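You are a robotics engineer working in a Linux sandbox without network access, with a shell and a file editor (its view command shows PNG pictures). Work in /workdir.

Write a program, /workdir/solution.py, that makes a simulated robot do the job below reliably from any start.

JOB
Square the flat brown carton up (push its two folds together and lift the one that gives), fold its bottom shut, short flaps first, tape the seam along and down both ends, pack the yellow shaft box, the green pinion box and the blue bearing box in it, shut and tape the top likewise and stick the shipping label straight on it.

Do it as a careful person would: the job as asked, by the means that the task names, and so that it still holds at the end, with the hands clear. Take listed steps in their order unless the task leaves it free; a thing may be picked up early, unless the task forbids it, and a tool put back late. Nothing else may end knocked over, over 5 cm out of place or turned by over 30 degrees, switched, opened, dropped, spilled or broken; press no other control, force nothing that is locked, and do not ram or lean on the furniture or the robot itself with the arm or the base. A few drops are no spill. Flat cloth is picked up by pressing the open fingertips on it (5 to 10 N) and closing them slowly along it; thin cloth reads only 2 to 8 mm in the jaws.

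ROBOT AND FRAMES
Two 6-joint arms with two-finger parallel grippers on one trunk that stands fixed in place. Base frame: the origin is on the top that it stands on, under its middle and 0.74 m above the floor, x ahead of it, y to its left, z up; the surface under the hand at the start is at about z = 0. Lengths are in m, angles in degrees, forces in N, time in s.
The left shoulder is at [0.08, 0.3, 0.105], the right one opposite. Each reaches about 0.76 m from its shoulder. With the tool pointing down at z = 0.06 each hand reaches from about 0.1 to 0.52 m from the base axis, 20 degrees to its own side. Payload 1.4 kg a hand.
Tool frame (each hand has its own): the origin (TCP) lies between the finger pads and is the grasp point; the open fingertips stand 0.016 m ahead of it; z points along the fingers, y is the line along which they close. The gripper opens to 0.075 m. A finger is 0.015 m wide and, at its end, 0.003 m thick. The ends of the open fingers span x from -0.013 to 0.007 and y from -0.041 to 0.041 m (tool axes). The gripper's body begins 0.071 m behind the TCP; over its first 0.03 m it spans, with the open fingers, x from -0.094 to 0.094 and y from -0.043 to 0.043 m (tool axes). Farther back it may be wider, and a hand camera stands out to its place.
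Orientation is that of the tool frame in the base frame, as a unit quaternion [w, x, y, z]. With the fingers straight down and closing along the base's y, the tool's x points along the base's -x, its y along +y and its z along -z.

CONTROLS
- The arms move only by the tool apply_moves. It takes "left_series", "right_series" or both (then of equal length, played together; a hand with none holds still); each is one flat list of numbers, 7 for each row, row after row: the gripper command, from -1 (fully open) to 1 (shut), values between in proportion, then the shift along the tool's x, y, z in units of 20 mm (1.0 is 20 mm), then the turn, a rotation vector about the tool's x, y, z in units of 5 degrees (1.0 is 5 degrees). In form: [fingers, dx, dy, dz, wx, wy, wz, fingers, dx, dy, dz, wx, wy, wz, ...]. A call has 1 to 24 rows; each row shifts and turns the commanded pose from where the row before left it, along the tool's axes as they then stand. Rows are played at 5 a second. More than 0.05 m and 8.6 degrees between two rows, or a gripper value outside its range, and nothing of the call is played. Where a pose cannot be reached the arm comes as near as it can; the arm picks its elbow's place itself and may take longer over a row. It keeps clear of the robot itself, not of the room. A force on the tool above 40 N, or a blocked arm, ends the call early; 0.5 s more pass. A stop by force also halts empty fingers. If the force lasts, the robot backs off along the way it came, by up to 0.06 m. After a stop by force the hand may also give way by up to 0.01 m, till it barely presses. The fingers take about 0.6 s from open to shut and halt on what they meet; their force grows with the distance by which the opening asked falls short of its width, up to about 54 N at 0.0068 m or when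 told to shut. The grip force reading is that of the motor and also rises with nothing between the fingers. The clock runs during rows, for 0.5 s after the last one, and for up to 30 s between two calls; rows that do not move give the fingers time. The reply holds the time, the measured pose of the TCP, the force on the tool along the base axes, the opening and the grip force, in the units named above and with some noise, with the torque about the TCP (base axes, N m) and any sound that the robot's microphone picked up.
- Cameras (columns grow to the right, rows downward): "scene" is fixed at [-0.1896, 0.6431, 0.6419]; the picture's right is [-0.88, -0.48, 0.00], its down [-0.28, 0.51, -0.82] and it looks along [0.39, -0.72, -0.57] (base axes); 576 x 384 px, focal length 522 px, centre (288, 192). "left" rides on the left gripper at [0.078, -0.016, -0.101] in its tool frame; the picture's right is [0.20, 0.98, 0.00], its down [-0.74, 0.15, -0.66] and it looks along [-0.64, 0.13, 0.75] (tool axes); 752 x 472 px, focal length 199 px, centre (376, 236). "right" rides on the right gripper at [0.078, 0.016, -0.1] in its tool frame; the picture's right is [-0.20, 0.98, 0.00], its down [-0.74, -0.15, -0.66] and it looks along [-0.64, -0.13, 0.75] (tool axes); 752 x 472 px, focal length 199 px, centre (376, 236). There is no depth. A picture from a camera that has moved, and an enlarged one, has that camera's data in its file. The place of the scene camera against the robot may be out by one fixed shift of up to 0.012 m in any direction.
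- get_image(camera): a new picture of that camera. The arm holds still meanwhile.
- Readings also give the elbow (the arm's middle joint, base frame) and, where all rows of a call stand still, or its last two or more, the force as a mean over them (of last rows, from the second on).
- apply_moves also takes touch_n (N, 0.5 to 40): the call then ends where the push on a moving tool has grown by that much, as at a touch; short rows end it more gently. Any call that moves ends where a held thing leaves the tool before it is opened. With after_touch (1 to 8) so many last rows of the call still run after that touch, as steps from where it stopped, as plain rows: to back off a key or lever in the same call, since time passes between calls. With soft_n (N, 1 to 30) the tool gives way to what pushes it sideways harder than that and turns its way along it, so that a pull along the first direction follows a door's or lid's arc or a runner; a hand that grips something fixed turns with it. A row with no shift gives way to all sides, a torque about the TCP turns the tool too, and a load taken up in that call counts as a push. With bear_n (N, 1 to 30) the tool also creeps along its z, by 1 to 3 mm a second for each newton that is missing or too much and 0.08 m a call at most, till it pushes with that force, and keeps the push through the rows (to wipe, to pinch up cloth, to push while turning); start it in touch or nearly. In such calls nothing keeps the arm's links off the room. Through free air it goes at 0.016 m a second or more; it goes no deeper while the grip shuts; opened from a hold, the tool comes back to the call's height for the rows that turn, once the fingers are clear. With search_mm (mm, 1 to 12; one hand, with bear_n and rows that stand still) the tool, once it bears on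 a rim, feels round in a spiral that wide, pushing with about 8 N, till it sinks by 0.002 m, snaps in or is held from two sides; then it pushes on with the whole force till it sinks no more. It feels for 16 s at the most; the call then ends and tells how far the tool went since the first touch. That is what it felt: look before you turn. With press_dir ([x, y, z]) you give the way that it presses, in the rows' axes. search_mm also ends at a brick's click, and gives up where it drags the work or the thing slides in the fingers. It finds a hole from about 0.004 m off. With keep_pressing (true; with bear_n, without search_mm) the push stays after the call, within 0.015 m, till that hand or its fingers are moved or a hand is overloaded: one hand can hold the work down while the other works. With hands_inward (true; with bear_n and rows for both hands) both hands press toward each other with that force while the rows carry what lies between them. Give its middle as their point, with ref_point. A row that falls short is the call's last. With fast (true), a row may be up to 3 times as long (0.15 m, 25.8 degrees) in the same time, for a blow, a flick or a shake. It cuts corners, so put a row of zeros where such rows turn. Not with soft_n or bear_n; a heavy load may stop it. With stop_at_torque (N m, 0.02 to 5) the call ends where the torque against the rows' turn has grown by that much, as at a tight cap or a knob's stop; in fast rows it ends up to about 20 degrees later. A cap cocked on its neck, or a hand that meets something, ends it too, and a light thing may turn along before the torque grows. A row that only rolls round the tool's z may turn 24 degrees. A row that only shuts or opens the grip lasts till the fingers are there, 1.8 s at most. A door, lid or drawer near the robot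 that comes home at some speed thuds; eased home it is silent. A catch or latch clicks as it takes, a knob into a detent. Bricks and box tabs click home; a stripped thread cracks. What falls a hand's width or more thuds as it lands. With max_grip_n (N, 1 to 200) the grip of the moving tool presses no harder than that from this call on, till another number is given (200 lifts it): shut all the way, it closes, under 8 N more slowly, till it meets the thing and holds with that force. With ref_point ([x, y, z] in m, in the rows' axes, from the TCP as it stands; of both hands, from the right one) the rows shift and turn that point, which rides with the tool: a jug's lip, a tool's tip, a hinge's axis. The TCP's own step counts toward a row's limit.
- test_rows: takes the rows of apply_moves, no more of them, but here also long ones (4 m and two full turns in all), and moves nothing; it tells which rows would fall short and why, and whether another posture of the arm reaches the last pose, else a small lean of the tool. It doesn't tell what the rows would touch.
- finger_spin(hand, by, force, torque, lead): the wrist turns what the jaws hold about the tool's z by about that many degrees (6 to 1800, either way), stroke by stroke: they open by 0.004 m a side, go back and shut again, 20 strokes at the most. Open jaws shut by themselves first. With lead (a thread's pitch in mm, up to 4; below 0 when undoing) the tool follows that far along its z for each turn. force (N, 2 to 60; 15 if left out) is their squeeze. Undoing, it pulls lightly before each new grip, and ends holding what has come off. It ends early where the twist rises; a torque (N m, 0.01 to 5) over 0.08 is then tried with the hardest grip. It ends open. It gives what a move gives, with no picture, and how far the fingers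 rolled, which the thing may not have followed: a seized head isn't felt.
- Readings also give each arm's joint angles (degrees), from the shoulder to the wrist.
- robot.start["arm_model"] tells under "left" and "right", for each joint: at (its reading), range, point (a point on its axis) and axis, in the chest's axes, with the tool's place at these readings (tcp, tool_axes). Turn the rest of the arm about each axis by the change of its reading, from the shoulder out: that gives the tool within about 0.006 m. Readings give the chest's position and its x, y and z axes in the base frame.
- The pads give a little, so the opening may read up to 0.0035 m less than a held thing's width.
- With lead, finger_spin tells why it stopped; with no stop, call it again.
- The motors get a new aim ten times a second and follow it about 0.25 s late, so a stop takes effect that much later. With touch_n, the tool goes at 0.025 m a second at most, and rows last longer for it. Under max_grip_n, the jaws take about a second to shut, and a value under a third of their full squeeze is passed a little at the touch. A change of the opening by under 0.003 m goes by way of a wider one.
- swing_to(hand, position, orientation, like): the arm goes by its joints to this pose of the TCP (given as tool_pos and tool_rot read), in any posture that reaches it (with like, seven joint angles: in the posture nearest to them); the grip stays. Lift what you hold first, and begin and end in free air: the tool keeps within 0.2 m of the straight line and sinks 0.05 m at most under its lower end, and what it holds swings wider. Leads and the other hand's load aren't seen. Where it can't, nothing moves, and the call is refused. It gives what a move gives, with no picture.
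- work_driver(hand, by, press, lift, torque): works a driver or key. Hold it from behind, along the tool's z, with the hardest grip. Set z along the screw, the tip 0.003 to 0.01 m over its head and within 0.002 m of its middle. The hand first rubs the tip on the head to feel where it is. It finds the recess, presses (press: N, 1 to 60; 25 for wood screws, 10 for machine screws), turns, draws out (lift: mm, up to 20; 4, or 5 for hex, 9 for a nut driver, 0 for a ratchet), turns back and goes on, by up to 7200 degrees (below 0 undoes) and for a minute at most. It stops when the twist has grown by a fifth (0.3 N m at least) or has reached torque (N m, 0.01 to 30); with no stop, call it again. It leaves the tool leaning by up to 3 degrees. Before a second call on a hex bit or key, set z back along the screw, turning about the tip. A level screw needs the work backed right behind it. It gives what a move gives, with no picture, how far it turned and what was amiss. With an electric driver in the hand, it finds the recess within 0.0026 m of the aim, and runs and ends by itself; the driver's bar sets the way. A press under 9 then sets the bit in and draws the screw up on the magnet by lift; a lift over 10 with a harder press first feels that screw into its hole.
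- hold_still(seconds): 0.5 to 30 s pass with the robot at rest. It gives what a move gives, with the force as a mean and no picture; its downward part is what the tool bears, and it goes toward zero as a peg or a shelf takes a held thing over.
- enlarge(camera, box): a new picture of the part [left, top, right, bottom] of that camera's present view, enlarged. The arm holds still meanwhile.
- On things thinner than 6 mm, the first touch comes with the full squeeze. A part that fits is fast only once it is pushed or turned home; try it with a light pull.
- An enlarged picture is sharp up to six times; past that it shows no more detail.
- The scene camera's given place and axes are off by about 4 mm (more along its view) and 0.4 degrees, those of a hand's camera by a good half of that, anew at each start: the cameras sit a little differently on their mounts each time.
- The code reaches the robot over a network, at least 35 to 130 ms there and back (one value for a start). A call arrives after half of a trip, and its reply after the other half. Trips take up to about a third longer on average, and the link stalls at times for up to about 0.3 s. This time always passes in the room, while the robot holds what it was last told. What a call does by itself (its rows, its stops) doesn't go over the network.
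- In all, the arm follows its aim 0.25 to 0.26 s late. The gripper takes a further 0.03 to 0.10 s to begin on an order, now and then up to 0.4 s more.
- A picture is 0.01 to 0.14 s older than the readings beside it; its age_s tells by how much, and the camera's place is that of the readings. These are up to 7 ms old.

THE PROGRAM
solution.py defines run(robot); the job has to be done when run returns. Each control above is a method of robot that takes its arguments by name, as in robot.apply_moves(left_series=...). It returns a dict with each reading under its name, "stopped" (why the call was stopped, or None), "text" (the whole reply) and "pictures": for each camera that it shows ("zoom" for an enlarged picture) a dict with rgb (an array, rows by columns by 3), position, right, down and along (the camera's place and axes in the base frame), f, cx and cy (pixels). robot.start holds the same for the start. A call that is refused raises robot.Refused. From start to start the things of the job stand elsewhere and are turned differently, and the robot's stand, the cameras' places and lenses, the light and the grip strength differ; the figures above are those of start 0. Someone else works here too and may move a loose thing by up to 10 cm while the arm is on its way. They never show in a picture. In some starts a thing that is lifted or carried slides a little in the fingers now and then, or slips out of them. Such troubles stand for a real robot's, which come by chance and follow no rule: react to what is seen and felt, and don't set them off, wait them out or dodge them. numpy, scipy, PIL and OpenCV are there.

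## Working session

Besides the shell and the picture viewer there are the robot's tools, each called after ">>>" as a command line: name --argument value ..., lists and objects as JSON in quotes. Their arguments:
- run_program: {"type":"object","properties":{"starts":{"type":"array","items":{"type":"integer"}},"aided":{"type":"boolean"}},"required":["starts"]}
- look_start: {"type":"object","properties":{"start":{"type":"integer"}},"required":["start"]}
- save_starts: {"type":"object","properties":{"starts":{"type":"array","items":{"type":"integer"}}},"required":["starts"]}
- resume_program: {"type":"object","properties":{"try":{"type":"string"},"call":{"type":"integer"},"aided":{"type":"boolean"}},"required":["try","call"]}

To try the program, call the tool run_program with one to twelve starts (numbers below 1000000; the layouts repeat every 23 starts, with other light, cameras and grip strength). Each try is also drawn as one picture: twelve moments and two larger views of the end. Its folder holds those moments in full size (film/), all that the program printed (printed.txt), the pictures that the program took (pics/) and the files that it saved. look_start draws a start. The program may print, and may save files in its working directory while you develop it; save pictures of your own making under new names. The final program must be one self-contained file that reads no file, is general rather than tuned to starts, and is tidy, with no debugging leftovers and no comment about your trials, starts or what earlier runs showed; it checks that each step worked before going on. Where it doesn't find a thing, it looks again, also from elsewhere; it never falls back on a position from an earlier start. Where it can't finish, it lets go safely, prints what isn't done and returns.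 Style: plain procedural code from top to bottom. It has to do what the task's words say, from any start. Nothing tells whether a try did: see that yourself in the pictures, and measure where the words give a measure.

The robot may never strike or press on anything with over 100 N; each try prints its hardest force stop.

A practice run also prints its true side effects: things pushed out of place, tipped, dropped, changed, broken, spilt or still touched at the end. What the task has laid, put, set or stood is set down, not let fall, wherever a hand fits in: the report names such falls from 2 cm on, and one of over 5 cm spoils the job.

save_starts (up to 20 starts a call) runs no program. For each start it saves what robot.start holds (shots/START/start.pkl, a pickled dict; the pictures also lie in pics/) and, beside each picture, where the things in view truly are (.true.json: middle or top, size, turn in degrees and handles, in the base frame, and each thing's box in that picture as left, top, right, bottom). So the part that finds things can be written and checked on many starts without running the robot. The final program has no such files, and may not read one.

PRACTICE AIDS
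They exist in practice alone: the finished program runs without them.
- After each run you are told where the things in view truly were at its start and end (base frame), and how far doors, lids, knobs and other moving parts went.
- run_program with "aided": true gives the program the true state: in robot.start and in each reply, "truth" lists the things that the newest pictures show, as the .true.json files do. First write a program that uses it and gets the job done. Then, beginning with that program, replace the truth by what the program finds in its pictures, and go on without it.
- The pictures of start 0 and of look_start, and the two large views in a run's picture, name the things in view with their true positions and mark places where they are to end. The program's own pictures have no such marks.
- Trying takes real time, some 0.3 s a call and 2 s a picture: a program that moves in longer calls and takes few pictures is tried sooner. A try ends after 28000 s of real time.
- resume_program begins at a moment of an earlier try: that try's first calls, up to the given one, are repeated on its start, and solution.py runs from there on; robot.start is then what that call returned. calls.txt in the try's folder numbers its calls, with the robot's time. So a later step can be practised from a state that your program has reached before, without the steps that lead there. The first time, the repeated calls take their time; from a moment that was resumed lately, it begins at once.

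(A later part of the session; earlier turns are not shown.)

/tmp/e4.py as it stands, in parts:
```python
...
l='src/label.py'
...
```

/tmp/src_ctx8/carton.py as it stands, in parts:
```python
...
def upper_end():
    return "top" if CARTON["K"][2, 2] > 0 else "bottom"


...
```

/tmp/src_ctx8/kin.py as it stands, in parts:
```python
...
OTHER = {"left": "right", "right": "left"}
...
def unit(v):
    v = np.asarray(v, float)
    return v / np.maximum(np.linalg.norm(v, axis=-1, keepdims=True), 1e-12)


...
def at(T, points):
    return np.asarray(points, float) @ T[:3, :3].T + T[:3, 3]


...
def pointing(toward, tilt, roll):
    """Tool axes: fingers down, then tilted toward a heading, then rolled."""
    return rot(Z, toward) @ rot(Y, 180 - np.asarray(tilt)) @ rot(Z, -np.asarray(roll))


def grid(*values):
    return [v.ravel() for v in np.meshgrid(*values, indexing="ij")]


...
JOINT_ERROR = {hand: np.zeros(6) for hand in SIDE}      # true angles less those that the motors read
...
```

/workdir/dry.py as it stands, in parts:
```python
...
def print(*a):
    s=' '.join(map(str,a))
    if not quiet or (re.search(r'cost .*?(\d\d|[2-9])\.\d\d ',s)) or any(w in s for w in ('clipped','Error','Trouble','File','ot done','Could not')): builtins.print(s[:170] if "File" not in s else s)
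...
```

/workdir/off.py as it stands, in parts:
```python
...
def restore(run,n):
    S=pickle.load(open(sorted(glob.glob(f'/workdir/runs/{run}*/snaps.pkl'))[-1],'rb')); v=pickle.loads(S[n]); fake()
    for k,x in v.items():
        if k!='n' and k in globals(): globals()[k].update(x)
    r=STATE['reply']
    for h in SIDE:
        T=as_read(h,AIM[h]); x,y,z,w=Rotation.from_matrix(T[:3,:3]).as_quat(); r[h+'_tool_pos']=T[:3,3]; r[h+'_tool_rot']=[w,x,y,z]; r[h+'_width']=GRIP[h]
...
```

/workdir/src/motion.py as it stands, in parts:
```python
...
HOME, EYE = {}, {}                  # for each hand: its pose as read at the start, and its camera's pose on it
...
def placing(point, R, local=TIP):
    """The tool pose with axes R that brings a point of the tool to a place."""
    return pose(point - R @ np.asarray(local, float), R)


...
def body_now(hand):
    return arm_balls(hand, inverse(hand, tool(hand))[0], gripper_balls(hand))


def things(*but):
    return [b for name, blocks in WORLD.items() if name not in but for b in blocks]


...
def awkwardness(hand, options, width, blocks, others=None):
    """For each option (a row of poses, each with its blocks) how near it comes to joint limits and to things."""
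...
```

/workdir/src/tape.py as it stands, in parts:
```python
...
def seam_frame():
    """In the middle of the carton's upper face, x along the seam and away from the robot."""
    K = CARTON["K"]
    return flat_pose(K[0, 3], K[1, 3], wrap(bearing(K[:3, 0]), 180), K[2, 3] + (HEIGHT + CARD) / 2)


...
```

```bash
cd /workdir && cat src/tape.py src/label.py src/main.py
```

```text
# ---------------------------------------------------------------- taping

def seam_frame():
    """In the middle of the carton's upper face, x along the seam and away from the robot."""
    K = CARTON["K"]
    return flat_pose(K[0, 3], K[1, 3], wrap(bearing(K[:3, 0]), 180), K[2, 3] + (HEIGHT + CARD) / 2)


def gun_hold(G):
    """How to hold the gun where it lies: from straight above, or leaning outward as far as the reach asks for."""
    holds = GUN_HOLD @ pose(R=rot(Y, -np.arange(0, 41, 4)))
    return holds[np.argmax(np.minimum(inverse(STATE["taper"], G @ holds)[1], 14))]


def gun_lifted(T):
    inward = heading(bearing(arm_base(STATE["taper"]) - T[:3, 3]))
    return shifted(T, np.outer((0.025, 0.09), Z) + np.outer((0.01, 0.07), inward))


def take_gun():
    hand = STATE["taper"]
    GRIP[hand] = 0.075
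    for _ in range(3):
        seen = PLACE[GUN]
        travel(hand, raised(hand, seen @ gun_hold(seen), 0.07))
        if still_there(GUN, hand):
            break
    STATE["gun hold"] = gun_hold(PLACE[GUN])
    STATE.setdefault("gun home", PLACE[GUN])
    T = PLACE[GUN] @ STATE["gun hold"]
    GRIP[hand] = 0.06
    go(hand, [raised(hand, T, 0.06), shifted(T, 0.025 * Z), T], 0.08)
    jaws(hand, 0.0, max_grip_n=200)
    if abs(opening(hand) - 0.022) > 0.006:
        raise Slipped("the tape gun is not in the fingers")
    carrying(hand, carried(inv(STATE["gun hold"]), GUN_BALLS), 3.9)
    del WORLD[GUN]
    go(hand, gun_lifted(T), 0.08)


def put_gun_back():
    hand, T = STATE["taper"], STATE["gun home"] @ STATE["gun hold"]
    low, high = gun_lifted(T)
    travel(hand, high)
    go(hand, [low, shifted(T, 0.006 * Z)], 0.08)
    carrying(hand)
    go(hand, T, 0.02)
    jaws(hand, 0.06)
    go(hand, [shifted(T, 0.025 * Z), raised(hand, T, 0.07)])
    put(GUN, STATE.pop("gun home"))


def gun_pose(S, x, z, lean, ahead=0.0, up=0.0):
    """The command that brings the roller to a place in the seam's plane and lets it press ahead and upward."""
    T = S @ pose((x, 0, z), rot(Y, -lean) @ np.column_stack([-X, Z, Y])) @ STATE["gun hold"]
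    return pressing(STATE["taper"], T, (at(S, (x, 0, z)), S[:3, :3] @ (ahead, 0, up)))


# The roller's way: place along the seam, height over it, the handle's slope, and the push ahead and upward.
# It rounds the far edge with little force, for there the soft arm would let it run away.
OUT = LENGTH / 2 + CARD + ROLLER
ONTO_THE_END = [(-OUT - 0.025, -0.024, 76, 0, 0), (-OUT, -0.024, 76, 1, 0), (-OUT, -0.024, 76, 5, 0)]
UP_THE_END = [(-OUT, height, 76, 5.5, 0) for height in (-0.024, -0.048, -0.002)]
OVER_THE_EDGE = [(-OUT, height, 76, 4.4, 0) for height in np.arange(0.007, 0.05, 0.007)]
ONTO_THE_SEAM = [(-OUT + 0.026, ROLLER, 76, 0.5, -1), (-OUT + 0.026, ROLLER, 76, 0.7, -5), (-0.09, ROLLER, 77, 0.7, -6.5)]
ALONG_THE_SEAM = [(-0.06, ROLLER, 77, 0.5, -6.5), (0, ROLLER, 68, 0.5, -6.5), (0.06, ROLLER, 54, 0.5, -6.5)]
DOWN_THE_END = [(0.118, ROLLER, 40, 0.3, -6), (OUT - ROLLER, ROLLER, 35, 0, -2.5), (OUT + 0.008, 0.004, 32, 0, -1),
                (OUT + 0.006, -0.01, 28, 0, -0.5), (OUT, -0.012, 25, -6.5, -0.5), (OUT, -0.056, 27, -6.5, -0.5)]
CUT_OFF = [(OUT, -0.05, slope, -4, 0) for slope in (45, 53, 60, 66)]


def swept(S, way):
    """The balls that the arm with the gun fills on a way."""
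    hand = STATE["taper"]
    poses = np.array([gun_pose(S, *step[:3]) for step in way])
    return arm_balls(hand, inverse(hand, poses)[0], gripper_balls(hand)).reshape(-1, 4)


def roller():
    return (inv(seam_frame()) @ tool(STATE["taper"]) @ inv(STATE["gun hold"]))[:3, 3]


def holding(T, ahead=0.0):
    """The command with which the free hand holds the carton down against the roller's push."""
    return pressing(STATE["packer"], T, (at(T, TIP), -16 * Z - 0.3 * ahead * seam_frame()[:3, 0]))


def roll(way, held):
    """Lead the gun along a way, steering it back to the seam, while the other hand keeps pressing. Returns what was heard."""
    hand, steer, heard = STATE["taper"], STATE["steer"], ""
    for step in way:
        for _ in range(2):
            stopped = move({hand: gun_pose(seam_frame() @ pose(steer), *step), STATE["packer"]: holding(held, step[3])}, 0.05, 22)
            heard += STATE["reply"].get("heard", "")
            gunlog(step)  # DBG
            if not stopped:
                break
        _, aside, height = roller()
        if step[0] < 0.1 and (abs(aside) > 0.028 or height < step[1] - 0.025):
            go(hand, tool(hand), 0.08)
            raise Trouble("the roller has run off the seam")
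        steer[1] = np.clip(steer[1] - 0.5 * aside, -0.012, 0.012)
    return heard


def hold_down(spots, towards, rolls, width, way):
    """Press the free hand's fingers on the carton, where the gun will pass them by. Returns the pose that touches.

    Open fingers come from higher up, astride the seam, and take both long flaps down with them."""
    hand, S, astride = STATE["packer"], seam_frame(), width > 0.05
    k, toward, tilt, roll = grid(range(len(spots)), towards, np.arange(10, 61, 5), rolls)
    options = S @ touching(np.array(spots)[k], pointing(toward, tilt, roll), -Z, width)
    blocks = [carton_at(**{upper_end(): [90] * 4}) + things("carton")] * 2
    high, low = best_option(hand, np.stack([shifted(options, (0.065 if astride else 0.03) * Z), options], 1), width, blocks,
                            [swept(S, way) + (0, 0, 0, 0.018)] * 2, tilt / 150)
    GRIP[hand] = width
    travel(hand, high)
    if astride:
        carton_stayed()
    go(hand, [low, holding(low)], 0.06)
    set_carton(**{upper_end(): [90] * 4})
    sh("hold", [hand])  # DBG
    return low


def lay_tape():
    """Up the near end, along the seam and down the far end. Where the roller meets the card tells how to correct its way."""
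    holder, steer = STATE["packer"], np.zeros(3)
    STATE["steer"] = steer
    held = hold_down([(0.088, 0, 0)], np.arange(-35, 36, 5), 0, 0.075, UP_THE_END + ONTO_THE_SEAM)
    roll(ONTO_THE_END, held)
    steer[0] = np.clip(roller()[0] + OUT - 0.004, -0.015, 0.018)
    roll(UP_THE_END, held)
    steer[0] = np.clip(roller()[0] + OUT - 0.004, steer[0], steer[0] + 0.006)
    for step in OVER_THE_EDGE:
        if roller()[0] - steer[0] < 0.013 - OUT:
            roll([step], held)
    roll(ONTO_THE_SEAM, held)
    go(holder, [held, shifted(held, 0.03 * Z)], 0.08)
    held = hold_down([(x, -0.063, 0) for x in (-0.03, 0, 0.03)], np.arange(50, 131, 10), (-90, 0, 90), 0.01, ONTO_THE_SEAM + ALONG_THE_SEAM + DOWN_THE_END)
    roll(ALONG_THE_SEAM, held)
    steer[2] = np.clip(roller()[2] - ROLLER, -0.008, 0.015)
    roll(DOWN_THE_END, held)
    for step in CUT_OFF:
        if "snap" in roll([step], held):
            break
    roll([(OUT + 0.05, -0.06, step[2], 0, 0), (OUT + 0.05, 0.03, 58, 0, 0)], held)
    go(holder, [held, shifted(held, 0.03 * Z)], 0.08)


def with_gun(*actions):
    """Do some things with the gun in the hand, taking it up again whenever it slips out on the way."""
    hand = STATE["taper"]
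    for action in actions:
        for tries_left in (3, 2, 1, 0):
            try:
                if not WEIGHT[hand]:
                    take_gun()
                action()
                break
            except Slipped:
                lost(GUN, hand)
                if not tries_left or action is lay_tape:
                    raise


def is_taped(tails):
    """Whether tape shows all along the seam and so far down both ends. Taped card is richer in colour."""
    S, end = seam_frame(), LENGTH / 2 + CARD
    along, across = np.arange(-end - tails, end + tails, 0.002), np.linspace(-0.07, 0.07, 71)
    below = np.maximum(np.abs(along) - end, 0)
    track = np.column_stack([np.clip(along, -end, end), 0 * along, -below])
    outward = np.where(below[:, None] > 0, np.outer(np.sign(along), X), Z)
    pictures = [look(STATE["taper"], at(S, (0.27, 0.12, 0.12)), at(S, (0.1, 0, -0.03))),
                look(STATE["packer"], at(S, (-0.25, -0.12, 0.12)), at(S, (-0.1, 0, -0.03)))]
    taped = np.zeros(len(track), bool)
    for picture in pictures + overview():
        strip = sampled(picture, at(S, track[:, None] + np.outer(across, Y)))
        richness = np.log((strip["rgb"][..., 0] + 1.0) / (strip["rgb"][..., 2] + 1.0))
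        plain = np.median(richness[:, np.abs(across) > 0.045], 1)
        sides = [np.median(richness[:, np.abs(across - y) < 0.005], 1) for y in (-0.007, 0.007)]
        in_view = np.sum(outward * unit(at(inv(S), picture["pose"][:3, 3]) - track), 1) > 0.3
        taped |= in_view & (plain > 0.2) & (np.minimum(*sides) > plain + 0.2)
    print("   tape", "".join("#" if t else "." for t in taped[::2]))  # DBG
    return np.convolve(taped, np.ones(5), "valid").all()


def tape_seam():
    """Lay a strip along the seam, and another one if that has left a gap."""
    for tails in (0.056, 0.038, 0.038):
        bring(level_pose(SEAM_HEADING))
        with_gun(lambda: travel(STATE["taper"], gun_pose(seam_frame(), -OUT - 0.04, 0, 76)), lay_tape, put_gun_back)
        mark("tape laid")  # DBG
        see_carton()
        if is_taped(tails):
            return
    raise Trouble("the tape does not cover the seam")


def fold_shut():
    """Short flaps first, then the long ones, which stay half up until they are taped."""
    for _ in range(5):
        flaps = CARTON[upper_end()]
        if min(flaps[0::2]) < 70:
            bring(level_pose(SEAM_HEADING if upper_end() == "top" else 90))
            crease_short_flaps()
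        elif min(flaps[1::2]) < 40:
            bring(level_pose(SEAM_HEADING))
            crease_long_flaps()
        else:
            return
        see_carton()
        mark("flaps")  # DBG
    raise Trouble("the flaps do not stay down")


# ---------------------------------------------------------------- the label

PINCH, BESIDE_SEAM = np.array([-0.037, -0.003, 0.0]), -0.045


def laying_way():
    """Poses of the label's pinched end: down on to the flap with the free end first, then back off it."""
    places = ((-0.029, 0.08), (-0.029, 0.055), (-0.034, 0.043), (-0.041, 0.028), (-0.045, 0.01), (-0.055, 0.015), (-0.085, 0.024))
    return seam_frame() @ pose([(x, BESIDE_SEAM, z) for x, z in places], rot(Y, 27))


def take_label():
    """Pinch the end that stands out from the feeder. Returns the tool's pose against that end."""
    hand = STATE["taper"]
    GRIP[hand] = 0.03
    search(LABEL, hand, PLACE[LABEL][:3, 3])
    askew, slope, side = grid(np.arange(-55, 56, 5), np.arange(15, 46, 6), (1, -1))
    holds = placing(np.zeros(3), frame(heading(askew), np.outer(side, Z)))
    pinches = PLACE[LABEL] @ pose(PINCH, rot(Y, slope)) @ holds
    extra = awkwardness(hand, laying_way()[::2] @ holds[:, None], 0.01, [things()] * 4) + (askew / 90) ** 2 + (slope / 50) ** 4
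    before, T = best_option(hand, np.stack([pinches @ pose(-0.035 * Z), pinches], 1), 0.03, [things(LABEL)] * 2, None, extra)
    held = holds[np.argmin(np.abs(pinches - T).sum((1, 2)))]
    k = np.argmin(np.abs(pinches - T).sum((1, 2))); print("   pinch", askew[k], slope[k], side[k], extra[k].round(2))  # DBG
    travel(hand, before)
    go(hand, T, 0.04)
    jaws(hand, 0.0, max_grip_n=200)
    out = -PLACE[LABEL][:3, 0]
    go(hand, [raised(hand, shifted(T, d * out), height) for d, height in ((0.02, 0.02), (0.03, 0.04), (0.04, 0.08))], 0.03)
    carrying(hand, carried(inv(held), np.vstack([string_of((0, y, 0), (0.08, y, -0.015), 0.012, 4) for y in (-0.028, 0.028)])))
    lab("lifted")  # DBG
    return held


def press_label(x, y):
    """Press the free hand's fingertips on a place of the top. Returns the way back."""
    hand = STATE["packer"]
    toward, tilt = grid(np.arange(70, 111, 10), np.arange(10, 41, 5))
    options = seam_frame() @ touching(np.array([x, y, 0]), pointing(toward, tilt, 0), -Z, 0.03)
    high, low = best_option(hand, np.stack([shifted(options, 0.03 * Z), options], 1), 0.03, [things()] * 2, [body_now(OTHER[hand])] * 2)
    GRIP[hand] = 0.03
    travel(hand, high)
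    go(hand, [low, pressing(hand, low, (at(low, TIP), -8 * Z))], 0.05)
    pause(1)
    lab("pressed")  # DBG
    return [low, high]


def check_label():
    """Make sure that the whole label lies on the top, square with the carton."""
    S = seam_frame()
    picture = look(STATE["packer"], at(S, (0, -0.06, 0.2)), at(S, (0, BESIDE_SEAM, 0)))
    x, y = np.meshgrid(np.arange(-0.11, 0.11, 0.001), np.arange(-0.085, 0.07, 0.001))
    top = sampled(picture, at(S, np.stack([x, y, 0 * x], -1)))
    paper = cv2.morphologyEx(np.uint8(top["colours"] & BROWN == 0) & top["seen"], cv2.MORPH_OPEN, np.ones((15, 15)))
    _, size, angle = cv2.minAreaRect(cv2.findNonZero(paper)) if paper.any() else (0, (0, 0), 0)
    print("   label seen", np.round(_), np.round(size), round(wrap(angle, 90), 1), paper.sum())  # DBG
    if paper.sum() * 0.001 ** 2 < 0.7 * LABEL_SIZE[0] * LABEL_SIZE[1] or abs(wrap(angle, 90)) > 8:
        raise Trouble("the label does not lie straight on the carton")


def stick_label():
    """Lay its free end on a flap, lower the rest, and press it on with the other hand before letting go."""
    hand, presser = STATE["taper"], STATE["packer"]
    try:
        if not len(LOAD[hand]):
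            STATE["label hold"] = take_label()
        way = laying_way() @ STATE["label hold"]
        travel(hand, way[0])
        carton_stayed()
        lab("above")  # DBG
        go(hand, way[1:5], 0.03)
    except Slipped:
        carrying(hand)
        raise
    carrying(hand)
    back = press_label(0.018, BESIDE_SEAM)
    jaws(hand, 0.01)
    go(hand, way[5:], 0.03)
    travel(hand, rest_pose(hand))
    go(presser, back, 0.05)
    for aside in (-0.02, 0.02):
        go(presser, press_label(-0.018, BESIDE_SEAM + aside), 0.05)
    see_carton()
    lab("end")  # DBG
    check_label()


# ---------------------------------------------------------------- the job

def stand_bottom_up():
    turn_over(lying_pose(), lying_pose() @ pose(R=rot(X, -90)))


def stand_upright():
    """End over end, in two goes."""
    R = STATE.setdefault("bottom up", level_pose(0)[:3, :3])
    turn_over(pose(WORK, rot(Z, SEAM_HEADING) @ R), pose(WORK + 0.042 * X, rot(Y, 90) @ R), pose(WORK, rot(Z, SEAM_HEADING) @ rot(Y, 180) @ R))


def let_go():
    """Take the hands off the work and put down what they hold."""
    draw_back()
    if len(LOAD[STATE["packer"]]):
        set_box_down(*STATE["picked"])
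    if "gun home" in STATE:
        with_gun(put_gun_back)
    for hand in SIDE:
        travel(hand, rest_pose(hand))


STEPS = [("find the things", survey),
         ("set the small boxes aside", clear_the_middle),
         ("square the carton up", square_up),
         ("stand it bottom up", stand_bottom_up),
         ("fold the bottom shut", fold_shut),
         ("tape the bottom", tape_seam),
         ("stand it upright", stand_upright),
         ("pack the boxes", pack),
         ("fold the top shut", fold_shut),
         ("tape the top", tape_seam),
         ("stick the label on", stick_label)]


def attempt(what, step):
    """Do a step; when it goes wrong, let go, look again and begin it anew. Tells whether it got done."""
    troubles = Trouble, STATE["robot"].Refused
    for tried in range(4):
        try:
            if tried and step is not survey:
                see_carton()
            step()
            return True
        except troubles as trouble:
            print(f"Could not {what}: {trouble}.")
            import traceback; print("      at", *[f"{f.name}:{f.lineno}" for f in traceback.extract_tb(trouble.__traceback__)][1:])  # DBG
            mark("trouble")  # DBG
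            if tried >= STATE.get("patience", 9): return False  # DBG
        try:
            let_go()
        except troubles as trouble:
            print(f"Could not let go: {trouble}.")
    return False


def run(robot):
    connect(robot)
    STATE.update(taper="left", packer="right", packed=set())
    for k, (what, step) in enumerate(STEPS):
        if not attempt(what, step):
            print("Not done:", ", ".join(what for what, _ in STEPS[k:]))
            return
        mark(what)  # DBG
    print("Done.")
```

```bash
cd /workdir && cat off.py | head -150; cat dry.py | head -120; cat src/dbg.py src/dbgtail.py
```

```text
# offline helpers
import json,glob,pickle,sys,os
from PIL import Image
for f in open('/workdir/parts.txt').read().split(): exec(open('/workdir/'+f).read())
np.set_printoptions(precision=4,suppress=True,linewidth=200)
def load(path):
    path=sorted(glob.glob('/workdir/'+path))[0].rsplit('.',1)[0]
    d=json.load(open(path+'.json')); d['rgb']=np.array(Image.open(path+'.png').convert('RGB')); d['pose']=camera_pose(dict(d,camera='scene')); return d
def tp(p, head=0, tilt=0, roll=0):
    return pose(p, rot(Z, head) @ rot(Y, 180 - tilt) @ rot(Z, -roll))
def save(im,name='a'): Image.fromarray(im).save(f'/workdir/v/{name}.png')
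def fake(ql=None,qr=None):
    """offline robot state"""
    r={'clock':0}
    for h,q in (('left',ql),('right',qr)):
        T=forward(h,rest_pose(h) if q is None else q)[0]; x,y,z,w=Rotation.from_matrix(T[:3,:3]).as_quat()
        r[h+'_tool_pos']=T[:3,3]; r[h+'_tool_rot']=[w,x,y,z]; r[h+'_width']=0.0; carrying(h); set_aim(h,T); GRIP[h]=0.075
    STATE['reply']=r
def cam(eye,look=(0.22,0,0.12),f=700,W=480,H=400):
    z=unit(np.subtract(look,eye)); R=frame(z,-Z if abs(z[2])<0.99 else -X); return dict(pose=pose(eye,R),f=f,cx=W/2,cy=H/2,W=W,H=H)
def render(c,balls,blocks):
    W,H=c['W'],c['H']; d=unit(rays(c,np.stack(np.meshgrid(np.arange(W),np.arange(H)),-1))); e=c['pose'][:3,3]
    t=np.where(d[...,2]<0,-e[2]/np.minimum(d[...,2],-1e-6),9); P=e+d*t[...,None]
    im=np.zeros((H,W,3))+(150+20*((np.floor(P[...,0]*10)+np.floor(P[...,1]*10))%2))[...,None]; dep=t.copy(); light=unit([0.3,-0.5,0.8])
    for T,h in blocks:
        o=at(inv(T),e); dd=d@T[:3,:3]; dd=np.where(np.abs(dd)<1e-9,1e-9,dd); t1=(-h-o)/dd; t2=(h-o)/dd; lo=np.minimum(t1,t2); tn=lo.max(-1); ok=(tn<np.maximum(t1,t2).min(-1))&(tn<dep)&(tn>0)
        s=0.55+0.45*np.abs(T[:3,:3].T@light)[lo.argmax(-1)]; im[ok]=s[ok][:,None]*[220,160,90]; dep[ok]=tn[ok]
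    for B,col in zip(balls,([90,120,255],[90,220,120],[255,80,80],[200,200,200])):
        for b in B:
            u,v=project(c,b[:3]); r=b[3]*c['f']/max(0.05,np.linalg.norm(b[:3]-e))*1.4+2; sl=np.s_[max(0,int(v-r)):max(0,int(v+r)),max(0,int(u-r)):max(0,int(u+r))]
            m=d[sl]@(b[:3]-e); disc=m**2-np.sum((b[:3]-e)**2)+b[3]**2; tn=m-np.sqrt(np.maximum(disc,0)); ok=(disc>0)&(tn<dep[sl])
            n=(e+d[sl]*tn[...,None]-b[:3])/b[3]; im[sl][ok]=(0.6+0.4*(n@light))[ok][:,None]*col; dep[sl][ok]=tn[ok]
    return im.clip(0,255).astype(np.uint8)
def body(hand,T,w=0.0,load=np.zeros((0,4))):
    return arm_balls(hand,inverse(hand,T)[0],np.vstack([finger_balls(w),palm_balls(hand),load]))
def tr(s):
    d={}
    for c in ('scene','left','right'):
        for t in json.load(open(f'/workdir/shots/{s}/pics/000_{c}.true.json'))['things']: d[t['name']]=t
    return d
def restore(run,n):
    S=pickle.load(open(sorted(glob.glob(f'/workdir/runs/{run}*/snaps.pkl'))[-1],'rb')); v=pickle.loads(S[n]); fake()
    for k,x in v.items():
        if k!='n' and k in globals(): globals()[k].update(x)
    r=STATE['reply']
    for h in SIDE:
        T=as_read(h,AIM[h]); x,y,z,w=Rotation.from_matrix(T[:3,:3]).as_quat(); r[h+'_tool_pos']=T[:3,3]; r[h+'_tool_rot']=[w,x,y,z]; r[h+'_width']=GRIP[h]
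def recs(run,t0,t1,hand=None):
    for h,c,A,T,F,M,why in pickle.load(open(sorted(glob.glob(f'/workdir/runs/{run}*/rec.pkl'))[-1],'rb')):
        if t0<=c<=t1 and hand in (None,h): print(h[0],round(c),A[:3,3].round(3),inverse(h,A)[0].round().astype(int),round(inverse(h,A)[1]),(inverse(h,T)[0]-inverse(h,A)[0]).round().astype(int),np.round(F).astype(int),(why or '')[:30])
def pics(run, rgb=True):
    d=sorted(glob.glob(f'/workdir/runs/{run}'))[-1]; P=pickle.load(open(d+'/pics.pkl','rb'))
    fs=sorted(glob.glob(d+'/pics/*.png'),key=lambda f:int(os.path.basename(f).split('_')[0]))[-len(P):]
    for p,f in zip(P,fs):
        j=json.load(open(f[:-3]+'json')); assert np.allclose(j['position'],p['position'],atol=1e-3) and abs(j['f']-p['f'])<1,(f,p['n'])
        p['file']=f
        if rgb: p['rgb']=np.array(Image.open(f).convert('RGB'))
    return P
def mosaic(ims,cols,W,name='a'):
    H=W*2//3; S=Image.new('RGB',(cols*W,H*((len(ims)+cols-1)//cols)))
    for k,im in enumerate(ims):
        im=Image.fromarray(im); s=min(W/im.width,H/im.height); S.paste(im.resize((int(im.width*s),int(im.height*s)),Image.LANCZOS),(k%cols*W,k//cols*H))
    S.save(f'/workdir/v/{name}.png')
class Rb: pass
def session(run):
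    """pictures of a run, prepared with no errors known"""
    s=int(run.split('start')[1]); fake(); r=Rb(); f=glob.glob(f'/workdir/runs/{run}/start.pkl'); r.start=pickle.load(open(f[0] if f else f'/workdir/shots/{s}/start.pkl','rb')); connect(r)
    for h in SIDE: JOINT_ERROR[h]=np.zeros(6); BASE_ERROR[h]=np.zeros(3)
    for c in CAMERA_ERROR: CAMERA_ERROR[c]=pose()
    P=pics(run); again(P); return P
def again(P):
    for p in P:
        STATE['reply']=p['reply']
        for h in SIDE: GRIP[h]=opening(h)
        prepared(p)
def ready(s):
    P=session(f'058_start{s}')
    for k,v in pickle.load(open('/workdir/cal058.pkl','rb'))[s].items(): globals()[k].update(v)
    again(P); T={}
    for p in P: T.update(p['truth'])
    return P,T
SEEN={}
exec('def true_pose'+open('/workdir/src/dbg.py').read().split('def true_pose')[1])
def shots(run):
    """pictures of a run with the errors that it found itself"""
    fake(); S=pickle.load(open(f'/workdir/runs/{run}/snaps.pkl','rb')); v=pickle.loads(S[max(S)])
    for k in ('HOME','EYE','JOINT_ERROR','BASE_ERROR','CAMERA_ERROR','TINT','STATE'): globals()[k].update(v[k])
    P=pics(run)
    for p in P:
        p['snap']=pickle.loads(S[max(k for k in S if k<=p['n'])]); STATE['reply']=p['reply']
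        for k in ('GRIP','LOAD'): globals()[k].update(p['snap'][k])
        prepared(p)
    return P
def recal(P):
    solve_errors(P[:22])
    for p in P: p['pose']=camera_pose(p)
def masked(p):
    im=p['rgb'].copy(); e=p['robot']^(cv2.erode(np.uint8(p['robot']),np.ones((3,3)))>0); im[e]=(255,0,255); return im
def jac(hand,T,point):
    q=inverse(hand,T)[0]; _,(sh,el,wr,ce)=forward(hand,q); ac=heading(q[0]+90)
    axes=np.array([Z,ac,ac,ac,unit(np.cross(ce-wr,ac)),-T[:3,2]]); pts=np.array([arm_base(hand),sh,el,wr,ce,ce]); return np.cross(axes,point-pts)
def forces(run,n,t0,t1):
    restore(run,n); S=seam_frame(); out={}
    for h,c,A,T,F,M,why in pickle.load(open(f'/workdir/runs/{run}/rec.pkl','rb')):
        if t0<=c<=t1:
            gun=h==STATE['taper']; p=(T@inv(STATE['gun hold']))[:3,3] if gun else at(T,TIP)
            tq=np.radians(inverse(h,A)[0]-inverse(h,T)[0])*STIFFNESS; w=np.array([.3,.3,.3,1,1,1])
            f=np.linalg.lstsq(jac(h,T,p)*w[:,None],tq*w,rcond=None)[0]
            out.setdefault(c,[]).append(f"{h[0]} {(1000*at(inv(S),p)).round().astype(int)} f{(f@S[:3,:3]).round(1)} F{(-np.array(F)@S[:3,:3]).round().astype(int)}"+(f" tq{tq.round(1)}" if gun else ''))
    for c,v in out.items(): print(round(c),re.sub(' +',' ',' | '.join(v)))
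def unfolded(p,gain=1.3):
    CARTON.update(p['snap']['CARTON']); S=seam_frame(); end=0.124
    along, across = np.arange(-end - 0.11, end + 0.11, 0.001), np.linspace(-0.09, 0.09, 181)
    below = np.maximum(np.abs(along) - end, 0)
    track = np.stack(np.broadcast_arrays(np.clip(along, -end, end)[:, None], across, -below[:, None]), -1)
    s=sampled(p,at(S,track)); im=np.uint8(np.clip(s['rgb']*gain,0,255)); im[s['seen']==0]//=2; im[[110,358],:15]=255; return im
# kinematic dry run: python3 dry.py START [-q]
import sys,json,pickle,time,builtins
start=int(sys.argv[1]); quiet='-q' in sys.argv
exec(compile(open('/workdir/solution.py').read(),'solution.py','exec'))
def print(*a):
    s=' '.join(map(str,a))
    if not quiet or (re.search(r'cost .*?(\d\d|[2-9])\.\d\d ',s)) or any(w in s for w in ('clipped','Error','Trouble','File','ot done','Could not')): builtins.print(s[:170] if "File" not in s else s)
RNG=np.random.default_rng(start)
class Fake:
    class Refused(Exception): pass
    def __init__(s):
        s.start=pickle.load(open(f'/workdir/shots/{start}/start.pkl','rb'))
        s.truth={}; s.start0=s.start
        for c in ('scene','left','right'):
            for t in json.load(open(f'/workdir/shots/{start}/pics/000_{c}.true.json'))['things']: s.truth[t['name']]=t
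        if start==4: s.truth.update(pickle.load(open('/workdir/runs/058_start4/pics.pkl','rb'))[0]['truth'])
        s.start['truth']=list(s.truth.values()); s.r=dict(s.start); STATE['reply']=s.r; s.T={h:tool(h) for h in SIDE}; s.calls=0
        if 'SAVED' in globals():
            import zlib,base64; v=pickle.loads(zlib.decompress(base64.b64decode(SAVED))); s.T=dict(v.get('TOLD',v['AIM'])); s.start=s.reply(); s.w=0.022
    def reply(s):
        s.calls+=1
        for h in SIDE:
            x,y,z,w=Rotation.from_matrix(s.T[h][:3,:3]).as_quat(); s.r[h+'_tool_pos']=s.T[h][:3,3].copy(); s.r[h+'_tool_rot']=[w,x,y,z]
        s.r['text']=''; return dict(s.r)
    def apply_moves(s,fast=False,**k):
        for h in SIDE:
            if h+'_series' in k:
                rows=np.reshape(k[h+'_series'],(-1,7))
                for r in rows:
                    if np.linalg.norm(r[1:4])*0.02>0.05*(3 if fast else 1) or np.linalg.norm(r[4:])*5>8.6*(3 if fast else 1) or abs(r[0])>1: raise s.Refused(f'row {r}')
                    s.T[h]=s.T[h]@pose(r[1:4]*0.02,turned_by(np.radians(r[4:]*5)))
                s.r[h+'_width']=(1-r[0])*0.0375
                if r[0]>0.99:
                    near=[n for n in BOXES if n in PLACE and np.linalg.norm(PLACE[n][:3,3]-AIM[h][:3,3])<(0.06 if "yellow" in n else 0.02)]
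                    if near: s.w=BOXES[near[0]][1]
                    elif GUN in PLACE and gap(PLACE[GUN]@GUN_HOLD,AIM[h])[0]<0.03: s.w=0.022
                    elif not len(LOAD[h]): continue
                    s.r[h+'_width']=s.w
        s.r['clock']+=len(rows)*0.2+0.6; return s.reply()
    def test_rows(s,**k): return {'text':''}
    def hold_still(s,seconds): s.r['clock']+=seconds; return s.reply()
    def get_image(s,camera): return {'pictures':{camera:s.start['pictures'][camera]}}
    def enlarge(s,camera,box): return {'pictures':{'zoom':s.start['pictures'][camera]}}
def take(camera,box=None):
    p=dict(f.start0['pictures'][camera],camera=camera); p['pose']=given_pose(p); return p
def solve_errors(p): pass
def learn_tints(p): pass
def lab(t): pass
def see_carton(*a,**k):
    overview()
    if '-n' in sys.argv and sys._getframe(1).f_code.co_name in ('bring','draw_to_middle'): set_carton(K=moved(CARTON['K'],RNG.normal(size=3)*(0.008,0.008,3)))
    if CARTON['corner']==85:
        c=89 if STATE.get('again') else 79; STATE['again']=1; set_carton(K=sheared(c),corner=c)
def find_flat_carton(p):
    c=true_carton(); set_carton(K=c['K'],corner=c['corner'])
def table_edge(p): return flat_pose(0.315 if start==4 else 0.37,0,0)
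def carton_stayed(): pass
def look_inside(): look(STATE['packer'], at(floor_frame(), 0.36 * Z), floor_frame()[:3, 3])
_bl=is_taped
def sampled(p,pts): return {'rgb':np.zeros(pts.shape)}
def is_taped(t): _bl(t); return True
def check_label(): look(STATE["packer"], at(seam_frame(), (0, -0.06, 0.2)), at(seam_frame(), (0, BESIDE_SEAM, 0)))
def roller(): return np.array([STATE['step'][0]+0.005+0.02*(STATE['step'][1]>0.02),0,STATE['step'][1]+0.003])
def spot_in(n,*a):
    if n not in PLACE: put(n,true_pose(n) if true_pose(n) is not None else flat_pose(0.3,-0.3,0,0.01))
    return True
def gunlog(s): STATE['step']=s
def sh(tag,*a): print(f"[{STATE['reply']['clock']:.0f}s/{time.time()-T0:.0f}]",tag)
import os; os.chdir('/tmp')
f=Fake(); run(f); builtins.print(start,'clock',round(f.r['clock']),'calls',f.calls,'cpu',round(time.time()-T0))

import time, pickle, json
np.set_printoptions(precision=4, suppress=True, linewidth=200)
T0 = time.time()
import builtins
def print(*a):
    with open('log.txt', 'a') as f: builtins.print(*a, file=f)
SEEN = {}
def truth():
    t = {t['name'].replace('flat brown carton','c'): t for t in STATE.get('truth') or []}
    return t
_note = note
def note(reply):
    if 'truth' in reply:
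        STATE['truth'] = reply['truth']; SEEN.update(truth())
    odd = [l for l in reply['text'].splitlines() if not re.match(r'(heard: (rip|snap|, )*$|clock|left_|right_|chest|stopped|stops so far|(left|right) joints allow)', l)]
    if odd: print('   TEXT', f"{reply['clock']:.0f}", ' / '.join(odd)[:300])
    return _note(reply)
REC = []
_play = play
def play(tracks, **o):
    snap(STATE['robot'].n)
    why = _play(tracks, **o)
    r = STATE['reply']
    for h in tracks: REC.append((h, r['clock'], AIM[h], tool(h), r[h+'_ft_force'], r[h+'_ft_torque'], why))
    return why
WN = ('right','front','left','back')
CT = dict(corner=2.0, bottom=[0.]*4, top=[0.]*4)
def true_carton():
    """K, corner, bottom, top from the truth"""
    t = truth()
    for n in ('left','right','back'):
        if f'c {n} wall' in t: CT['corner'] = 180 - t[f'c {n} wall']['now'] if n == 'back' else t[f'c {n} wall']['now']
    for e in ('bottom','top'):
        for k, n in enumerate(WN):
            if f'c {n} {e} flap' in t: CT[e][k] = t[f'c {n} {e} flap']['now']
    B = carton_blocks(pose(), CT['corner'], CT['bottom'], CT['top']); a, b = [], []
    for k, n in enumerate(WN):
        w = t.get('c' if n == 'front' else f'c {n} wall')
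        if w: a.append(B[k][0][:3,3]); b.append(w['centre'])
        for j, e, s in ((4,'bottom',-1),(8,'top',1)):
            w = t.get(f'c {n} {e} flap')
            if w:
                a += [B[j+k][0][:3,3], at(B[j+k][0], -s*FLAP/2*Z)]; b += [w['centre'], w['pivot']]
    if len(a) >= 4:
        a, b = np.array(a), np.array(b)
        if np.linalg.svd(a - a.mean(0))[1][1] > 0.03:
            R, rs = Rotation.align_vectors(b - b.mean(0), a - a.mean(0)); R = R.as_matrix()
            CT['K'] = pose(b.mean(0) - R @ a.mean(0), R); CT['res'] = rs; CT['fresh'] = True
            return CT
    CT['fresh'] = False
    return CT
def cs():
    c = true_carton(); t = truth()
    if not c['fresh']: return '(no carton)'
    K = c['K']; f = lambda e: ','.join(f"{c[e][k]:.0f}" + ('' if f'c {n} {e} flap' in t else '?') for k, n in enumerate(WN))
    up = K[2,:3]; k = np.argmax(np.abs(up))
    return f"K{K[:3,3].round(3)} yaw{bearing(K[:3,0] if k else K[:3,1]):.0f} up{'+' if up[k]>0 else '-'}{'xyz'[k]}~{np.degrees(np.arccos(min(1,abs(up[k])))):.0f} c{c['corner']:.0f} b[{f('bottom')}] t[{f('top')}]" + (f" RES{c['res']:.3f}" if c['res'] > 0.008 else '')
def sh(tag, hands=('left','right'), things=True):
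    r = STATE['reply']
    s = f"[{r['clock']:.0f}s/{time.time()-T0:.0f}] {tag}:"
    for h in hands:
        s += f" {h[0]}{np.round(at(tool(h),TIP),3)} e{np.round(lag(h)*1000).astype(int)} {gap(tool(h),AIM[h])[1]:.0f}d F{np.round(force(h)).astype(int)}" + (f" w{opening(h):.4f}" if abs(opening(h)-GRIP[h])>0.001 else '')
    print(re.sub(r' +', ' ', s + (' | ' + cs() if things and truth() else '')).replace('[ ','['))
def zoom(p, size=0.5):
    sc = STATE.get('scene0')
    if sc is None:
        sc = STATE['robot'].start['pictures'].get('scene')
        sc = dict(sc, pose=camera_pose(dict(sc,camera='scene'))) if sc else take('scene')
        STATE['scene0'] = sc
    u, v = project(sc, p); w = size / 2 * sc['f'] / np.linalg.norm(sc['pose'][:3,3] - p); w = min(w, 288); h = w * 2 / 3
    u = np.clip(u, w, 576 - w); v = np.clip(v, h, 384 - h)
    return take('scene', [u - w, v - h, u + w, v + h])
def tp(p, head=0, tilt=0, roll=0):
    return pose(p, pointing(head, tilt, roll))
def chk(hand, Ts):
    for T in np.reshape(Ts, (-1,4,4)):
        q, m = inverse(hand, T)
        if m < 1: print('UNREACHABLE', hand, T[:3,3], q.round(0), round(m,1))
    return Ts
KNOWN=('yellow shaft box','green pinion box','blue bearing box','label feeder','leaflet','shipping label')
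def others():
    for n,t in truth().items():
        if n not in KNOWN and n != 'red tape gun' and not n.startswith('c ') and n!='c': print('      ',{k:v for k,v in t.items() if k not in ('size','foot_top_z') or 'gun' not in n})
    r=STATE['reply']; e={k: v for k, v in r.items() if k not in ('truth','text','pictures','clock','stopped') and not k.startswith(('left','right','chest','stop'))}
    if e: print('      ',e)
def true_world():
    for n, t in SEEN.items():
        if n != 'c' and not n.startswith('c ') and 'size' in t and 'centre' in t: WORLD[n] = [block(pose(t['centre'], rot(Z, t['yaw'])), t['size'])]
    c = true_carton()
    if 'K' in c: WORLD['carton'] = carton_blocks(c['K'], c['corner'], c['bottom'], c['top'])
    return c
L, R = ['left'], ['right']
def sync():
    c = true_world()
    if not c['fresh']: take('scene'); c = true_world()
    set_carton(K=c['K'], corner=c['corner'], bottom=list(c['bottom']), top=list(c['top'])); return c['K']
def pic(size=0.7): zoom(CARTON['K'][:3,3]+0.05*Z,size)
def wait(t): note(STATE['robot'].hold_still(seconds=t))
def gunlog(step):
    h=STATE['taper']; S=seam_frame(); G=inv(S)@tool(h)@inv(STATE['gun hold']); t=truth().get('red tape gun'); c=true_carton()
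    print(re.sub(r' +',' ',f"#{STATE['robot'].n} d{((G[:3,3]-(step[0],0,step[1]))*1000).round()} a{np.degrees(np.arctan2(-G[2,0],-G[0,0])):.0f} err{t and (1000*(at(inv(S),t['centre'])-at(G,(-.1415,.0505,0)))).round()} K{(at(inv(S),c['K'][:3,3])[:2]*1000).round()} {wrap(bearing(c['K'][:3,0])-bearing(S[:3,0]),180):.0f} {STATE['reply'].get('heard','')}".replace('. ',' ').replace('.]',']').replace('[ ','[')))
PICS = []
_take = take
def take(camera, box=None):
    p = _take(camera, box); r = STATE['reply']
    c = true_carton() if STATE.get('truth') else {}
    PICS.append(dict({k: v for k, v in p.items() if np.size(v) < 50}, n=getattr(STATE['robot'], 'n', 0), tag=STATE.get('tag'), box=box, truth=truth(), carton=pickle.loads(pickle.dumps(c)),
                     reply={k: v for k, v in r.items() if k not in ('pictures', 'truth', 'text')}))
    return p
def true_pose(name, T=None):
    t = (T or SEEN).get({GUN: 'red tape gun'}.get(name, name))
    if not t: return None
    P = pose(t['centre'], rot(Z, t['yaw'] + 90 * (name == LABEL)))
    return P @ pose([0.1415, -0.0505, 0]) if name == GUN else P
def dbg_thing(name, T, alike, pictures):
    U = true_pose(name); c = (-0.18, 0.03, 0) if name == GUN else (0, 0, 0)
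    print('   saw', name, pictures[0]['camera'] if len(pictures) == 1 else len(pictures), T[:2, 3].round(3), f'{alike:.2f}', *(() if U is None else ('err', ((at(T, c) - at(U, c))[:2] * 1000).round().astype(int), round(wrap(bearing(T[:3, 0]) - bearing(U[:3, 0])), 1))))
def lab(tag):
    t=truth().get('shipping label'); S=seam_frame()
    print('   label',tag,t and ((1000*at(inv(S),t['centre'])).round(), round(wrap(t['yaw']-bearing(S[:3,0]),90)), t['tilt'], t['foot_top_z']),STATE['reply'].get('heard',''), round(opening(STATE['taper']),4))
def dbg_carton(alike, found):
    c = STATE.get('true carton') or (true_carton() if STATE.get('truth') else {}); s = f"   carton {alike:.2f} c{found['corner']:.0f}"
    if c.get('fresh'): s += f" err {((found['K'][:3,3]-c['K'][:3,3])*1000).round().astype(int)} {np.degrees(rotvec(found['K'][:3,:3]@c['K'][:3,:3].T)).round().astype(int)} c{found['corner']-c['corner']:.1f}"
    else: s += f" {found['K'][:3,3].round(3)} {bearing(found['K'][:3,0]):.0f}"
    print(s)

_run = run
SNAPS = {}
def snap(n):
    keep = {k: v for k, v in STATE.items() if k not in ('robot', 'reply', 'why', 'scene0', 'truth')}
    if 'scene' in keep: keep['scene'] = {k: v for k, v in keep['scene'].items() if np.size(v) < 50}
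    SNAPS[n] = pickle.dumps({'n': n, 'STATE': keep, **{k: globals()[k] for k in ('AIM', 'TOLD', 'WEIGHT', 'GRIP', 'LOAD', 'WORLD', 'CARTON', 'PLACE', 'SEEN', 'CT', 'HOME', 'EYE', 'JOINT_ERROR', 'BASE_ERROR', 'CAMERA_ERROR', 'TINT') if k in globals()}})
class Counting:
    def __init__(s, robot, n): s.__dict__.update(robot=robot, n=n, start=robot.start, Refused=robot.Refused)
    def __getattr__(s, name):
        def call(**k):
            s.n in SNAPS or snap(s.n); reply = getattr(s.robot, name)(**k); s.n += 1
            return reply
        return call
def mark(tag): STATE['tag'] = tag; print(f"== call {STATE['robot'].n}: {tag}")
def run(robot):
    import traceback, base64, zlib
    saved = pickle.loads(zlib.decompress(base64.b64decode(SAVED))) if 'SAVED' in globals() else None
    robot = Counting(robot, saved['n'] if saved else 0)
    if saved:
        connect(robot)
        for k, v in saved.items():
            if k != 'n': globals()[k].update(v)
        if 'TOLD' not in saved: TOLD.update({h: as_read(h, AIM[h]) for h in SIDE})
    try: _run(robot)
    except Exception: print(''.join([l for l in traceback.format_exc().splitlines(True) if '^^' not in l and '~~' not in l][-9:])[-1200:])
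    snap(robot.n); mark('end')
    pickle.dump(REC, open('rec.pkl', 'wb')); pickle.dump(SNAPS, open('snaps.pkl', 'wb')); pickle.dump(PICS, open('pics.pkl', 'wb'))
```

```bash
cd /workdir && cat > /tmp/t1.py <<'E'
exec(open('/workdir/off.py').read())
import builtins
def best(hand,eye,target):
    toward, tilt, roll = grid(np.arange(0, 360, 20), np.arange(0, 91, 15), np.arange(-120, 121, 30))
    options = placing(eye+0*tilt[:,None], pointing(toward, tilt, roll), EYE[hand][:3, 3])
    seen = np.einsum("nji,j->ni", (options @ EYE[hand])[:, :3, :3], unit(target - eye))
    extra = 6 * (1 - seen @ unit((0, -0.42, 1)))
    c=awkwardness(hand, options[extra < 2, None], 0.06, [things()], [body_now(OTHER[hand])])+extra[extra<2]
    return c.min()
for run in ('064_start1','064_start3'):
  ns=[int(l.split()[2][:-1]) for l in open(f'/workdir/runs/{run}/log.txt') if 'tape laid' in l]
  for n in (ns[0],ns[-1]):
    restore(run,n); S=seam_frame(); print(run,n,upper_end(),S[:3,3],JOINT_ERROR['left'].round(1))
    for z in (0.04,0.08,0.12,0.16):
      for x in (0.24,0.27,0.30):
        print(z,x,[ (round(best('left',at(S,(x,y,z)),at(S,(0.1,0,-0.03))),1), round((x-0.124)/np.linalg.norm([x-0.124,y,z+0.056]),2)) for y in (0.04,0.08,0.12,0.16)])
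  break
E
python3 /tmp/t1.py | sed 's/np.float64//g'
```

```text
064_start1 269 top [0.25   0.0743 0.06  ] [ 0.3  0.   0.  -2.  -1.5  3.4]
0.04 0.24 [((8.7), (0.74)), ((9.7), (0.68)), ((103.5), (0.6)), ((115.9), (0.53))]
0.04 0.27 [((105.7), (0.81)), ((118.5), (0.76)), ((121.6), (0.69)), ((118.3), (0.62))]
0.04 0.3 [((117.5), (0.86)), ((121.2), (0.82)), ((132.0), (0.75)), ((134.5), (0.69))]
0.08 0.24 [((9.0), (0.63)), ((11.7), (0.59)), ((107.0), (0.54)), ((117.6), (0.48))]
0.08 0.27 [((30.2), (0.72)), ((104.1), (0.68)), ((112.3), (0.63)), ((125.4), (0.57))]
0.08 0.3 [((109.9), (0.78)), ((112.3), (0.74)), ((121.0), (0.7)), ((140.2), (0.64))]
0.12 0.24 [((3.0), (0.54)), ((101.1), (0.51)), ((109.3), (0.48)), ((116.5), (0.44))]
0.12 0.27 [((30.3), (0.63)), ((112.7), (0.6)), ((113.7), (0.57)), ((120.3), (0.52))]
0.12 0.3 [((109.8), (0.7)), ((117.4), (0.67)), ((125.8), (0.64)), ((131.5), (0.59))]
0.16 0.24 [((2.8), (0.47)), ((3.7), (0.45)), ((109.9), (0.42)), ((117.1), (0.4))]
0.16 0.27 [((18.3), (0.55)), ((104.1), (0.54)), ((117.2), (0.51)), ((126.6), (0.48))]
0.16 0.3 [((30.6), (0.63)), ((109.6), (0.61)), ((126.6), (0.58)), ((130.1), (0.55))]Traceback (most recent call last):
  File "/tmp/t1.py", line 13, in <module>
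    restore(run,n); S=seam_frame(); print(run,n,upper_end(),S[:3,3],JOINT_ERROR['left'].round(1))
    ~~~~~~~^^^^^^^
  File "<string>", line 42, in restore
KeyError: 1033
```

```bash
cd /workdir && sed -i "s/('064_start1','064_start3')/('064_start3',)/; s/for z in (0.04,0.08,0.12,0.16)/for z in (0.06,0.1,0.14,0.18)/; s/for x in (0.24,0.27,0.30)/for x in (0.2,0.22,0.25)/; s/for y in (0.04,0.08,0.12,0.16)/for y in (0.0,0.04,0.08,0.12)/" /tmp/t1.py && python3 /tmp/t1.py | sed 's/np.float64//g; s/((/(/g; s/), (\([0-9.]*\)))/ c\1)/g'
```

```text
064_start3 267 bottom [ 0.2495 -0.0089  0.19  ] [-0.1  0.1  0.1  3.6  1.1  4.5]
0.06 0.2 [(1.7 c0.55), (0.8 c0.53), (0.3 c0.47), (0.3 c0.41)]
0.06 0.22 [(1.8 c0.64), (0.9 c0.62), (0.5 c0.56), (0.4 c0.5)]
0.06 0.25 [(2.0 c0.74), (1.3 c0.72), (0.9 c0.67), (0.7 c0.6)]
0.1 0.2 [(1.4 c0.44), (0.7 c0.43), (0.3 c0.4), (0.3 c0.36)]
0.1 0.22 [(1.6 c0.52), (0.8 c0.51), (0.5 c0.48), (0.4 c0.44)]
0.1 0.25 [(1.9 c0.63), (1.1 c0.62), (0.7 c0.58), (0.7 c0.54)]
0.14 0.2 [(1.3 c0.36), (0.8 c0.36), (0.6 c0.34), (0.4 c0.31)]
0.14 0.22 [(1.6 c0.44), (1.1 c0.43), (0.8 c0.41), (0.5 c0.39)]
0.14 0.25 [(1.9 c0.54), (1.4 c0.53), (0.9 c0.51), (0.7 c0.48)]
0.18 0.2 [(1.8 c0.31), (1.0 c0.3), (0.6 c0.29), (0.6 c0.28)]
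0.18 0.22 [(2.0 c0.38), (1.2 c0.37), (0.8 c0.36), (0.9 c0.34)]
0.18 0.25 [(2.8 c0.47), (1.4 c0.47), (1.3 c0.45), (1.2 c0.43)]
064_start3 654 top [ 0.2411 -0.0059  0.106 ] [-0.1  0.1  0.1  3.6  1.1  4.5]
0.06 0.2 [(0.8 c0.55), (0.4 c0.53), (0.1 c0.47), (0.1 c0.41)]
0.06 0.22 [(1.0 c0.64), (0.5 c0.62), (0.2 c0.56), (0.1 c0.5)]
0.06 0.25 [(0.7 c0.74), (0.7 c0.72), (0.4 c0.67), (0.3 c0.6)]
0.1 0.2 [(0.5 c0.44), (0.3 c0.43), (0.1 c0.4), (0.1 c0.36)]
0.1 0.22 [(0.7 c0.52), (0.4 c0.51), (0.2 c0.48), (0.2 c0.44)]
0.1 0.25 [(1.1 c0.63), (0.6 c0.62), (0.3 c0.58), (0.3 c0.54)]
0.14 0.2 [(0.7 c0.36), (0.3 c0.36), (0.2 c0.34), (0.2 c0.31)]
0.14 0.22 [(0.9 c0.44), (0.4 c0.43), (0.3 c0.41), (0.3 c0.39)]
0.14 0.25 [(1.0 c0.54), (0.6 c0.53), (0.5 c0.51), (0.4 c0.48)]
0.18 0.2 [(0.7 c0.31), (0.4 c0.3), (0.3 c0.29), (0.2 c0.28)]
0.18 0.22 [(0.7 c0.38), (0.6 c0.37), (0.4 c0.36), (0.3 c0.34)]
0.18 0.25 [(1.1 c0.47), (0.7 c0.47), (0.5 c0.45), (0.5 c0.43)]
```

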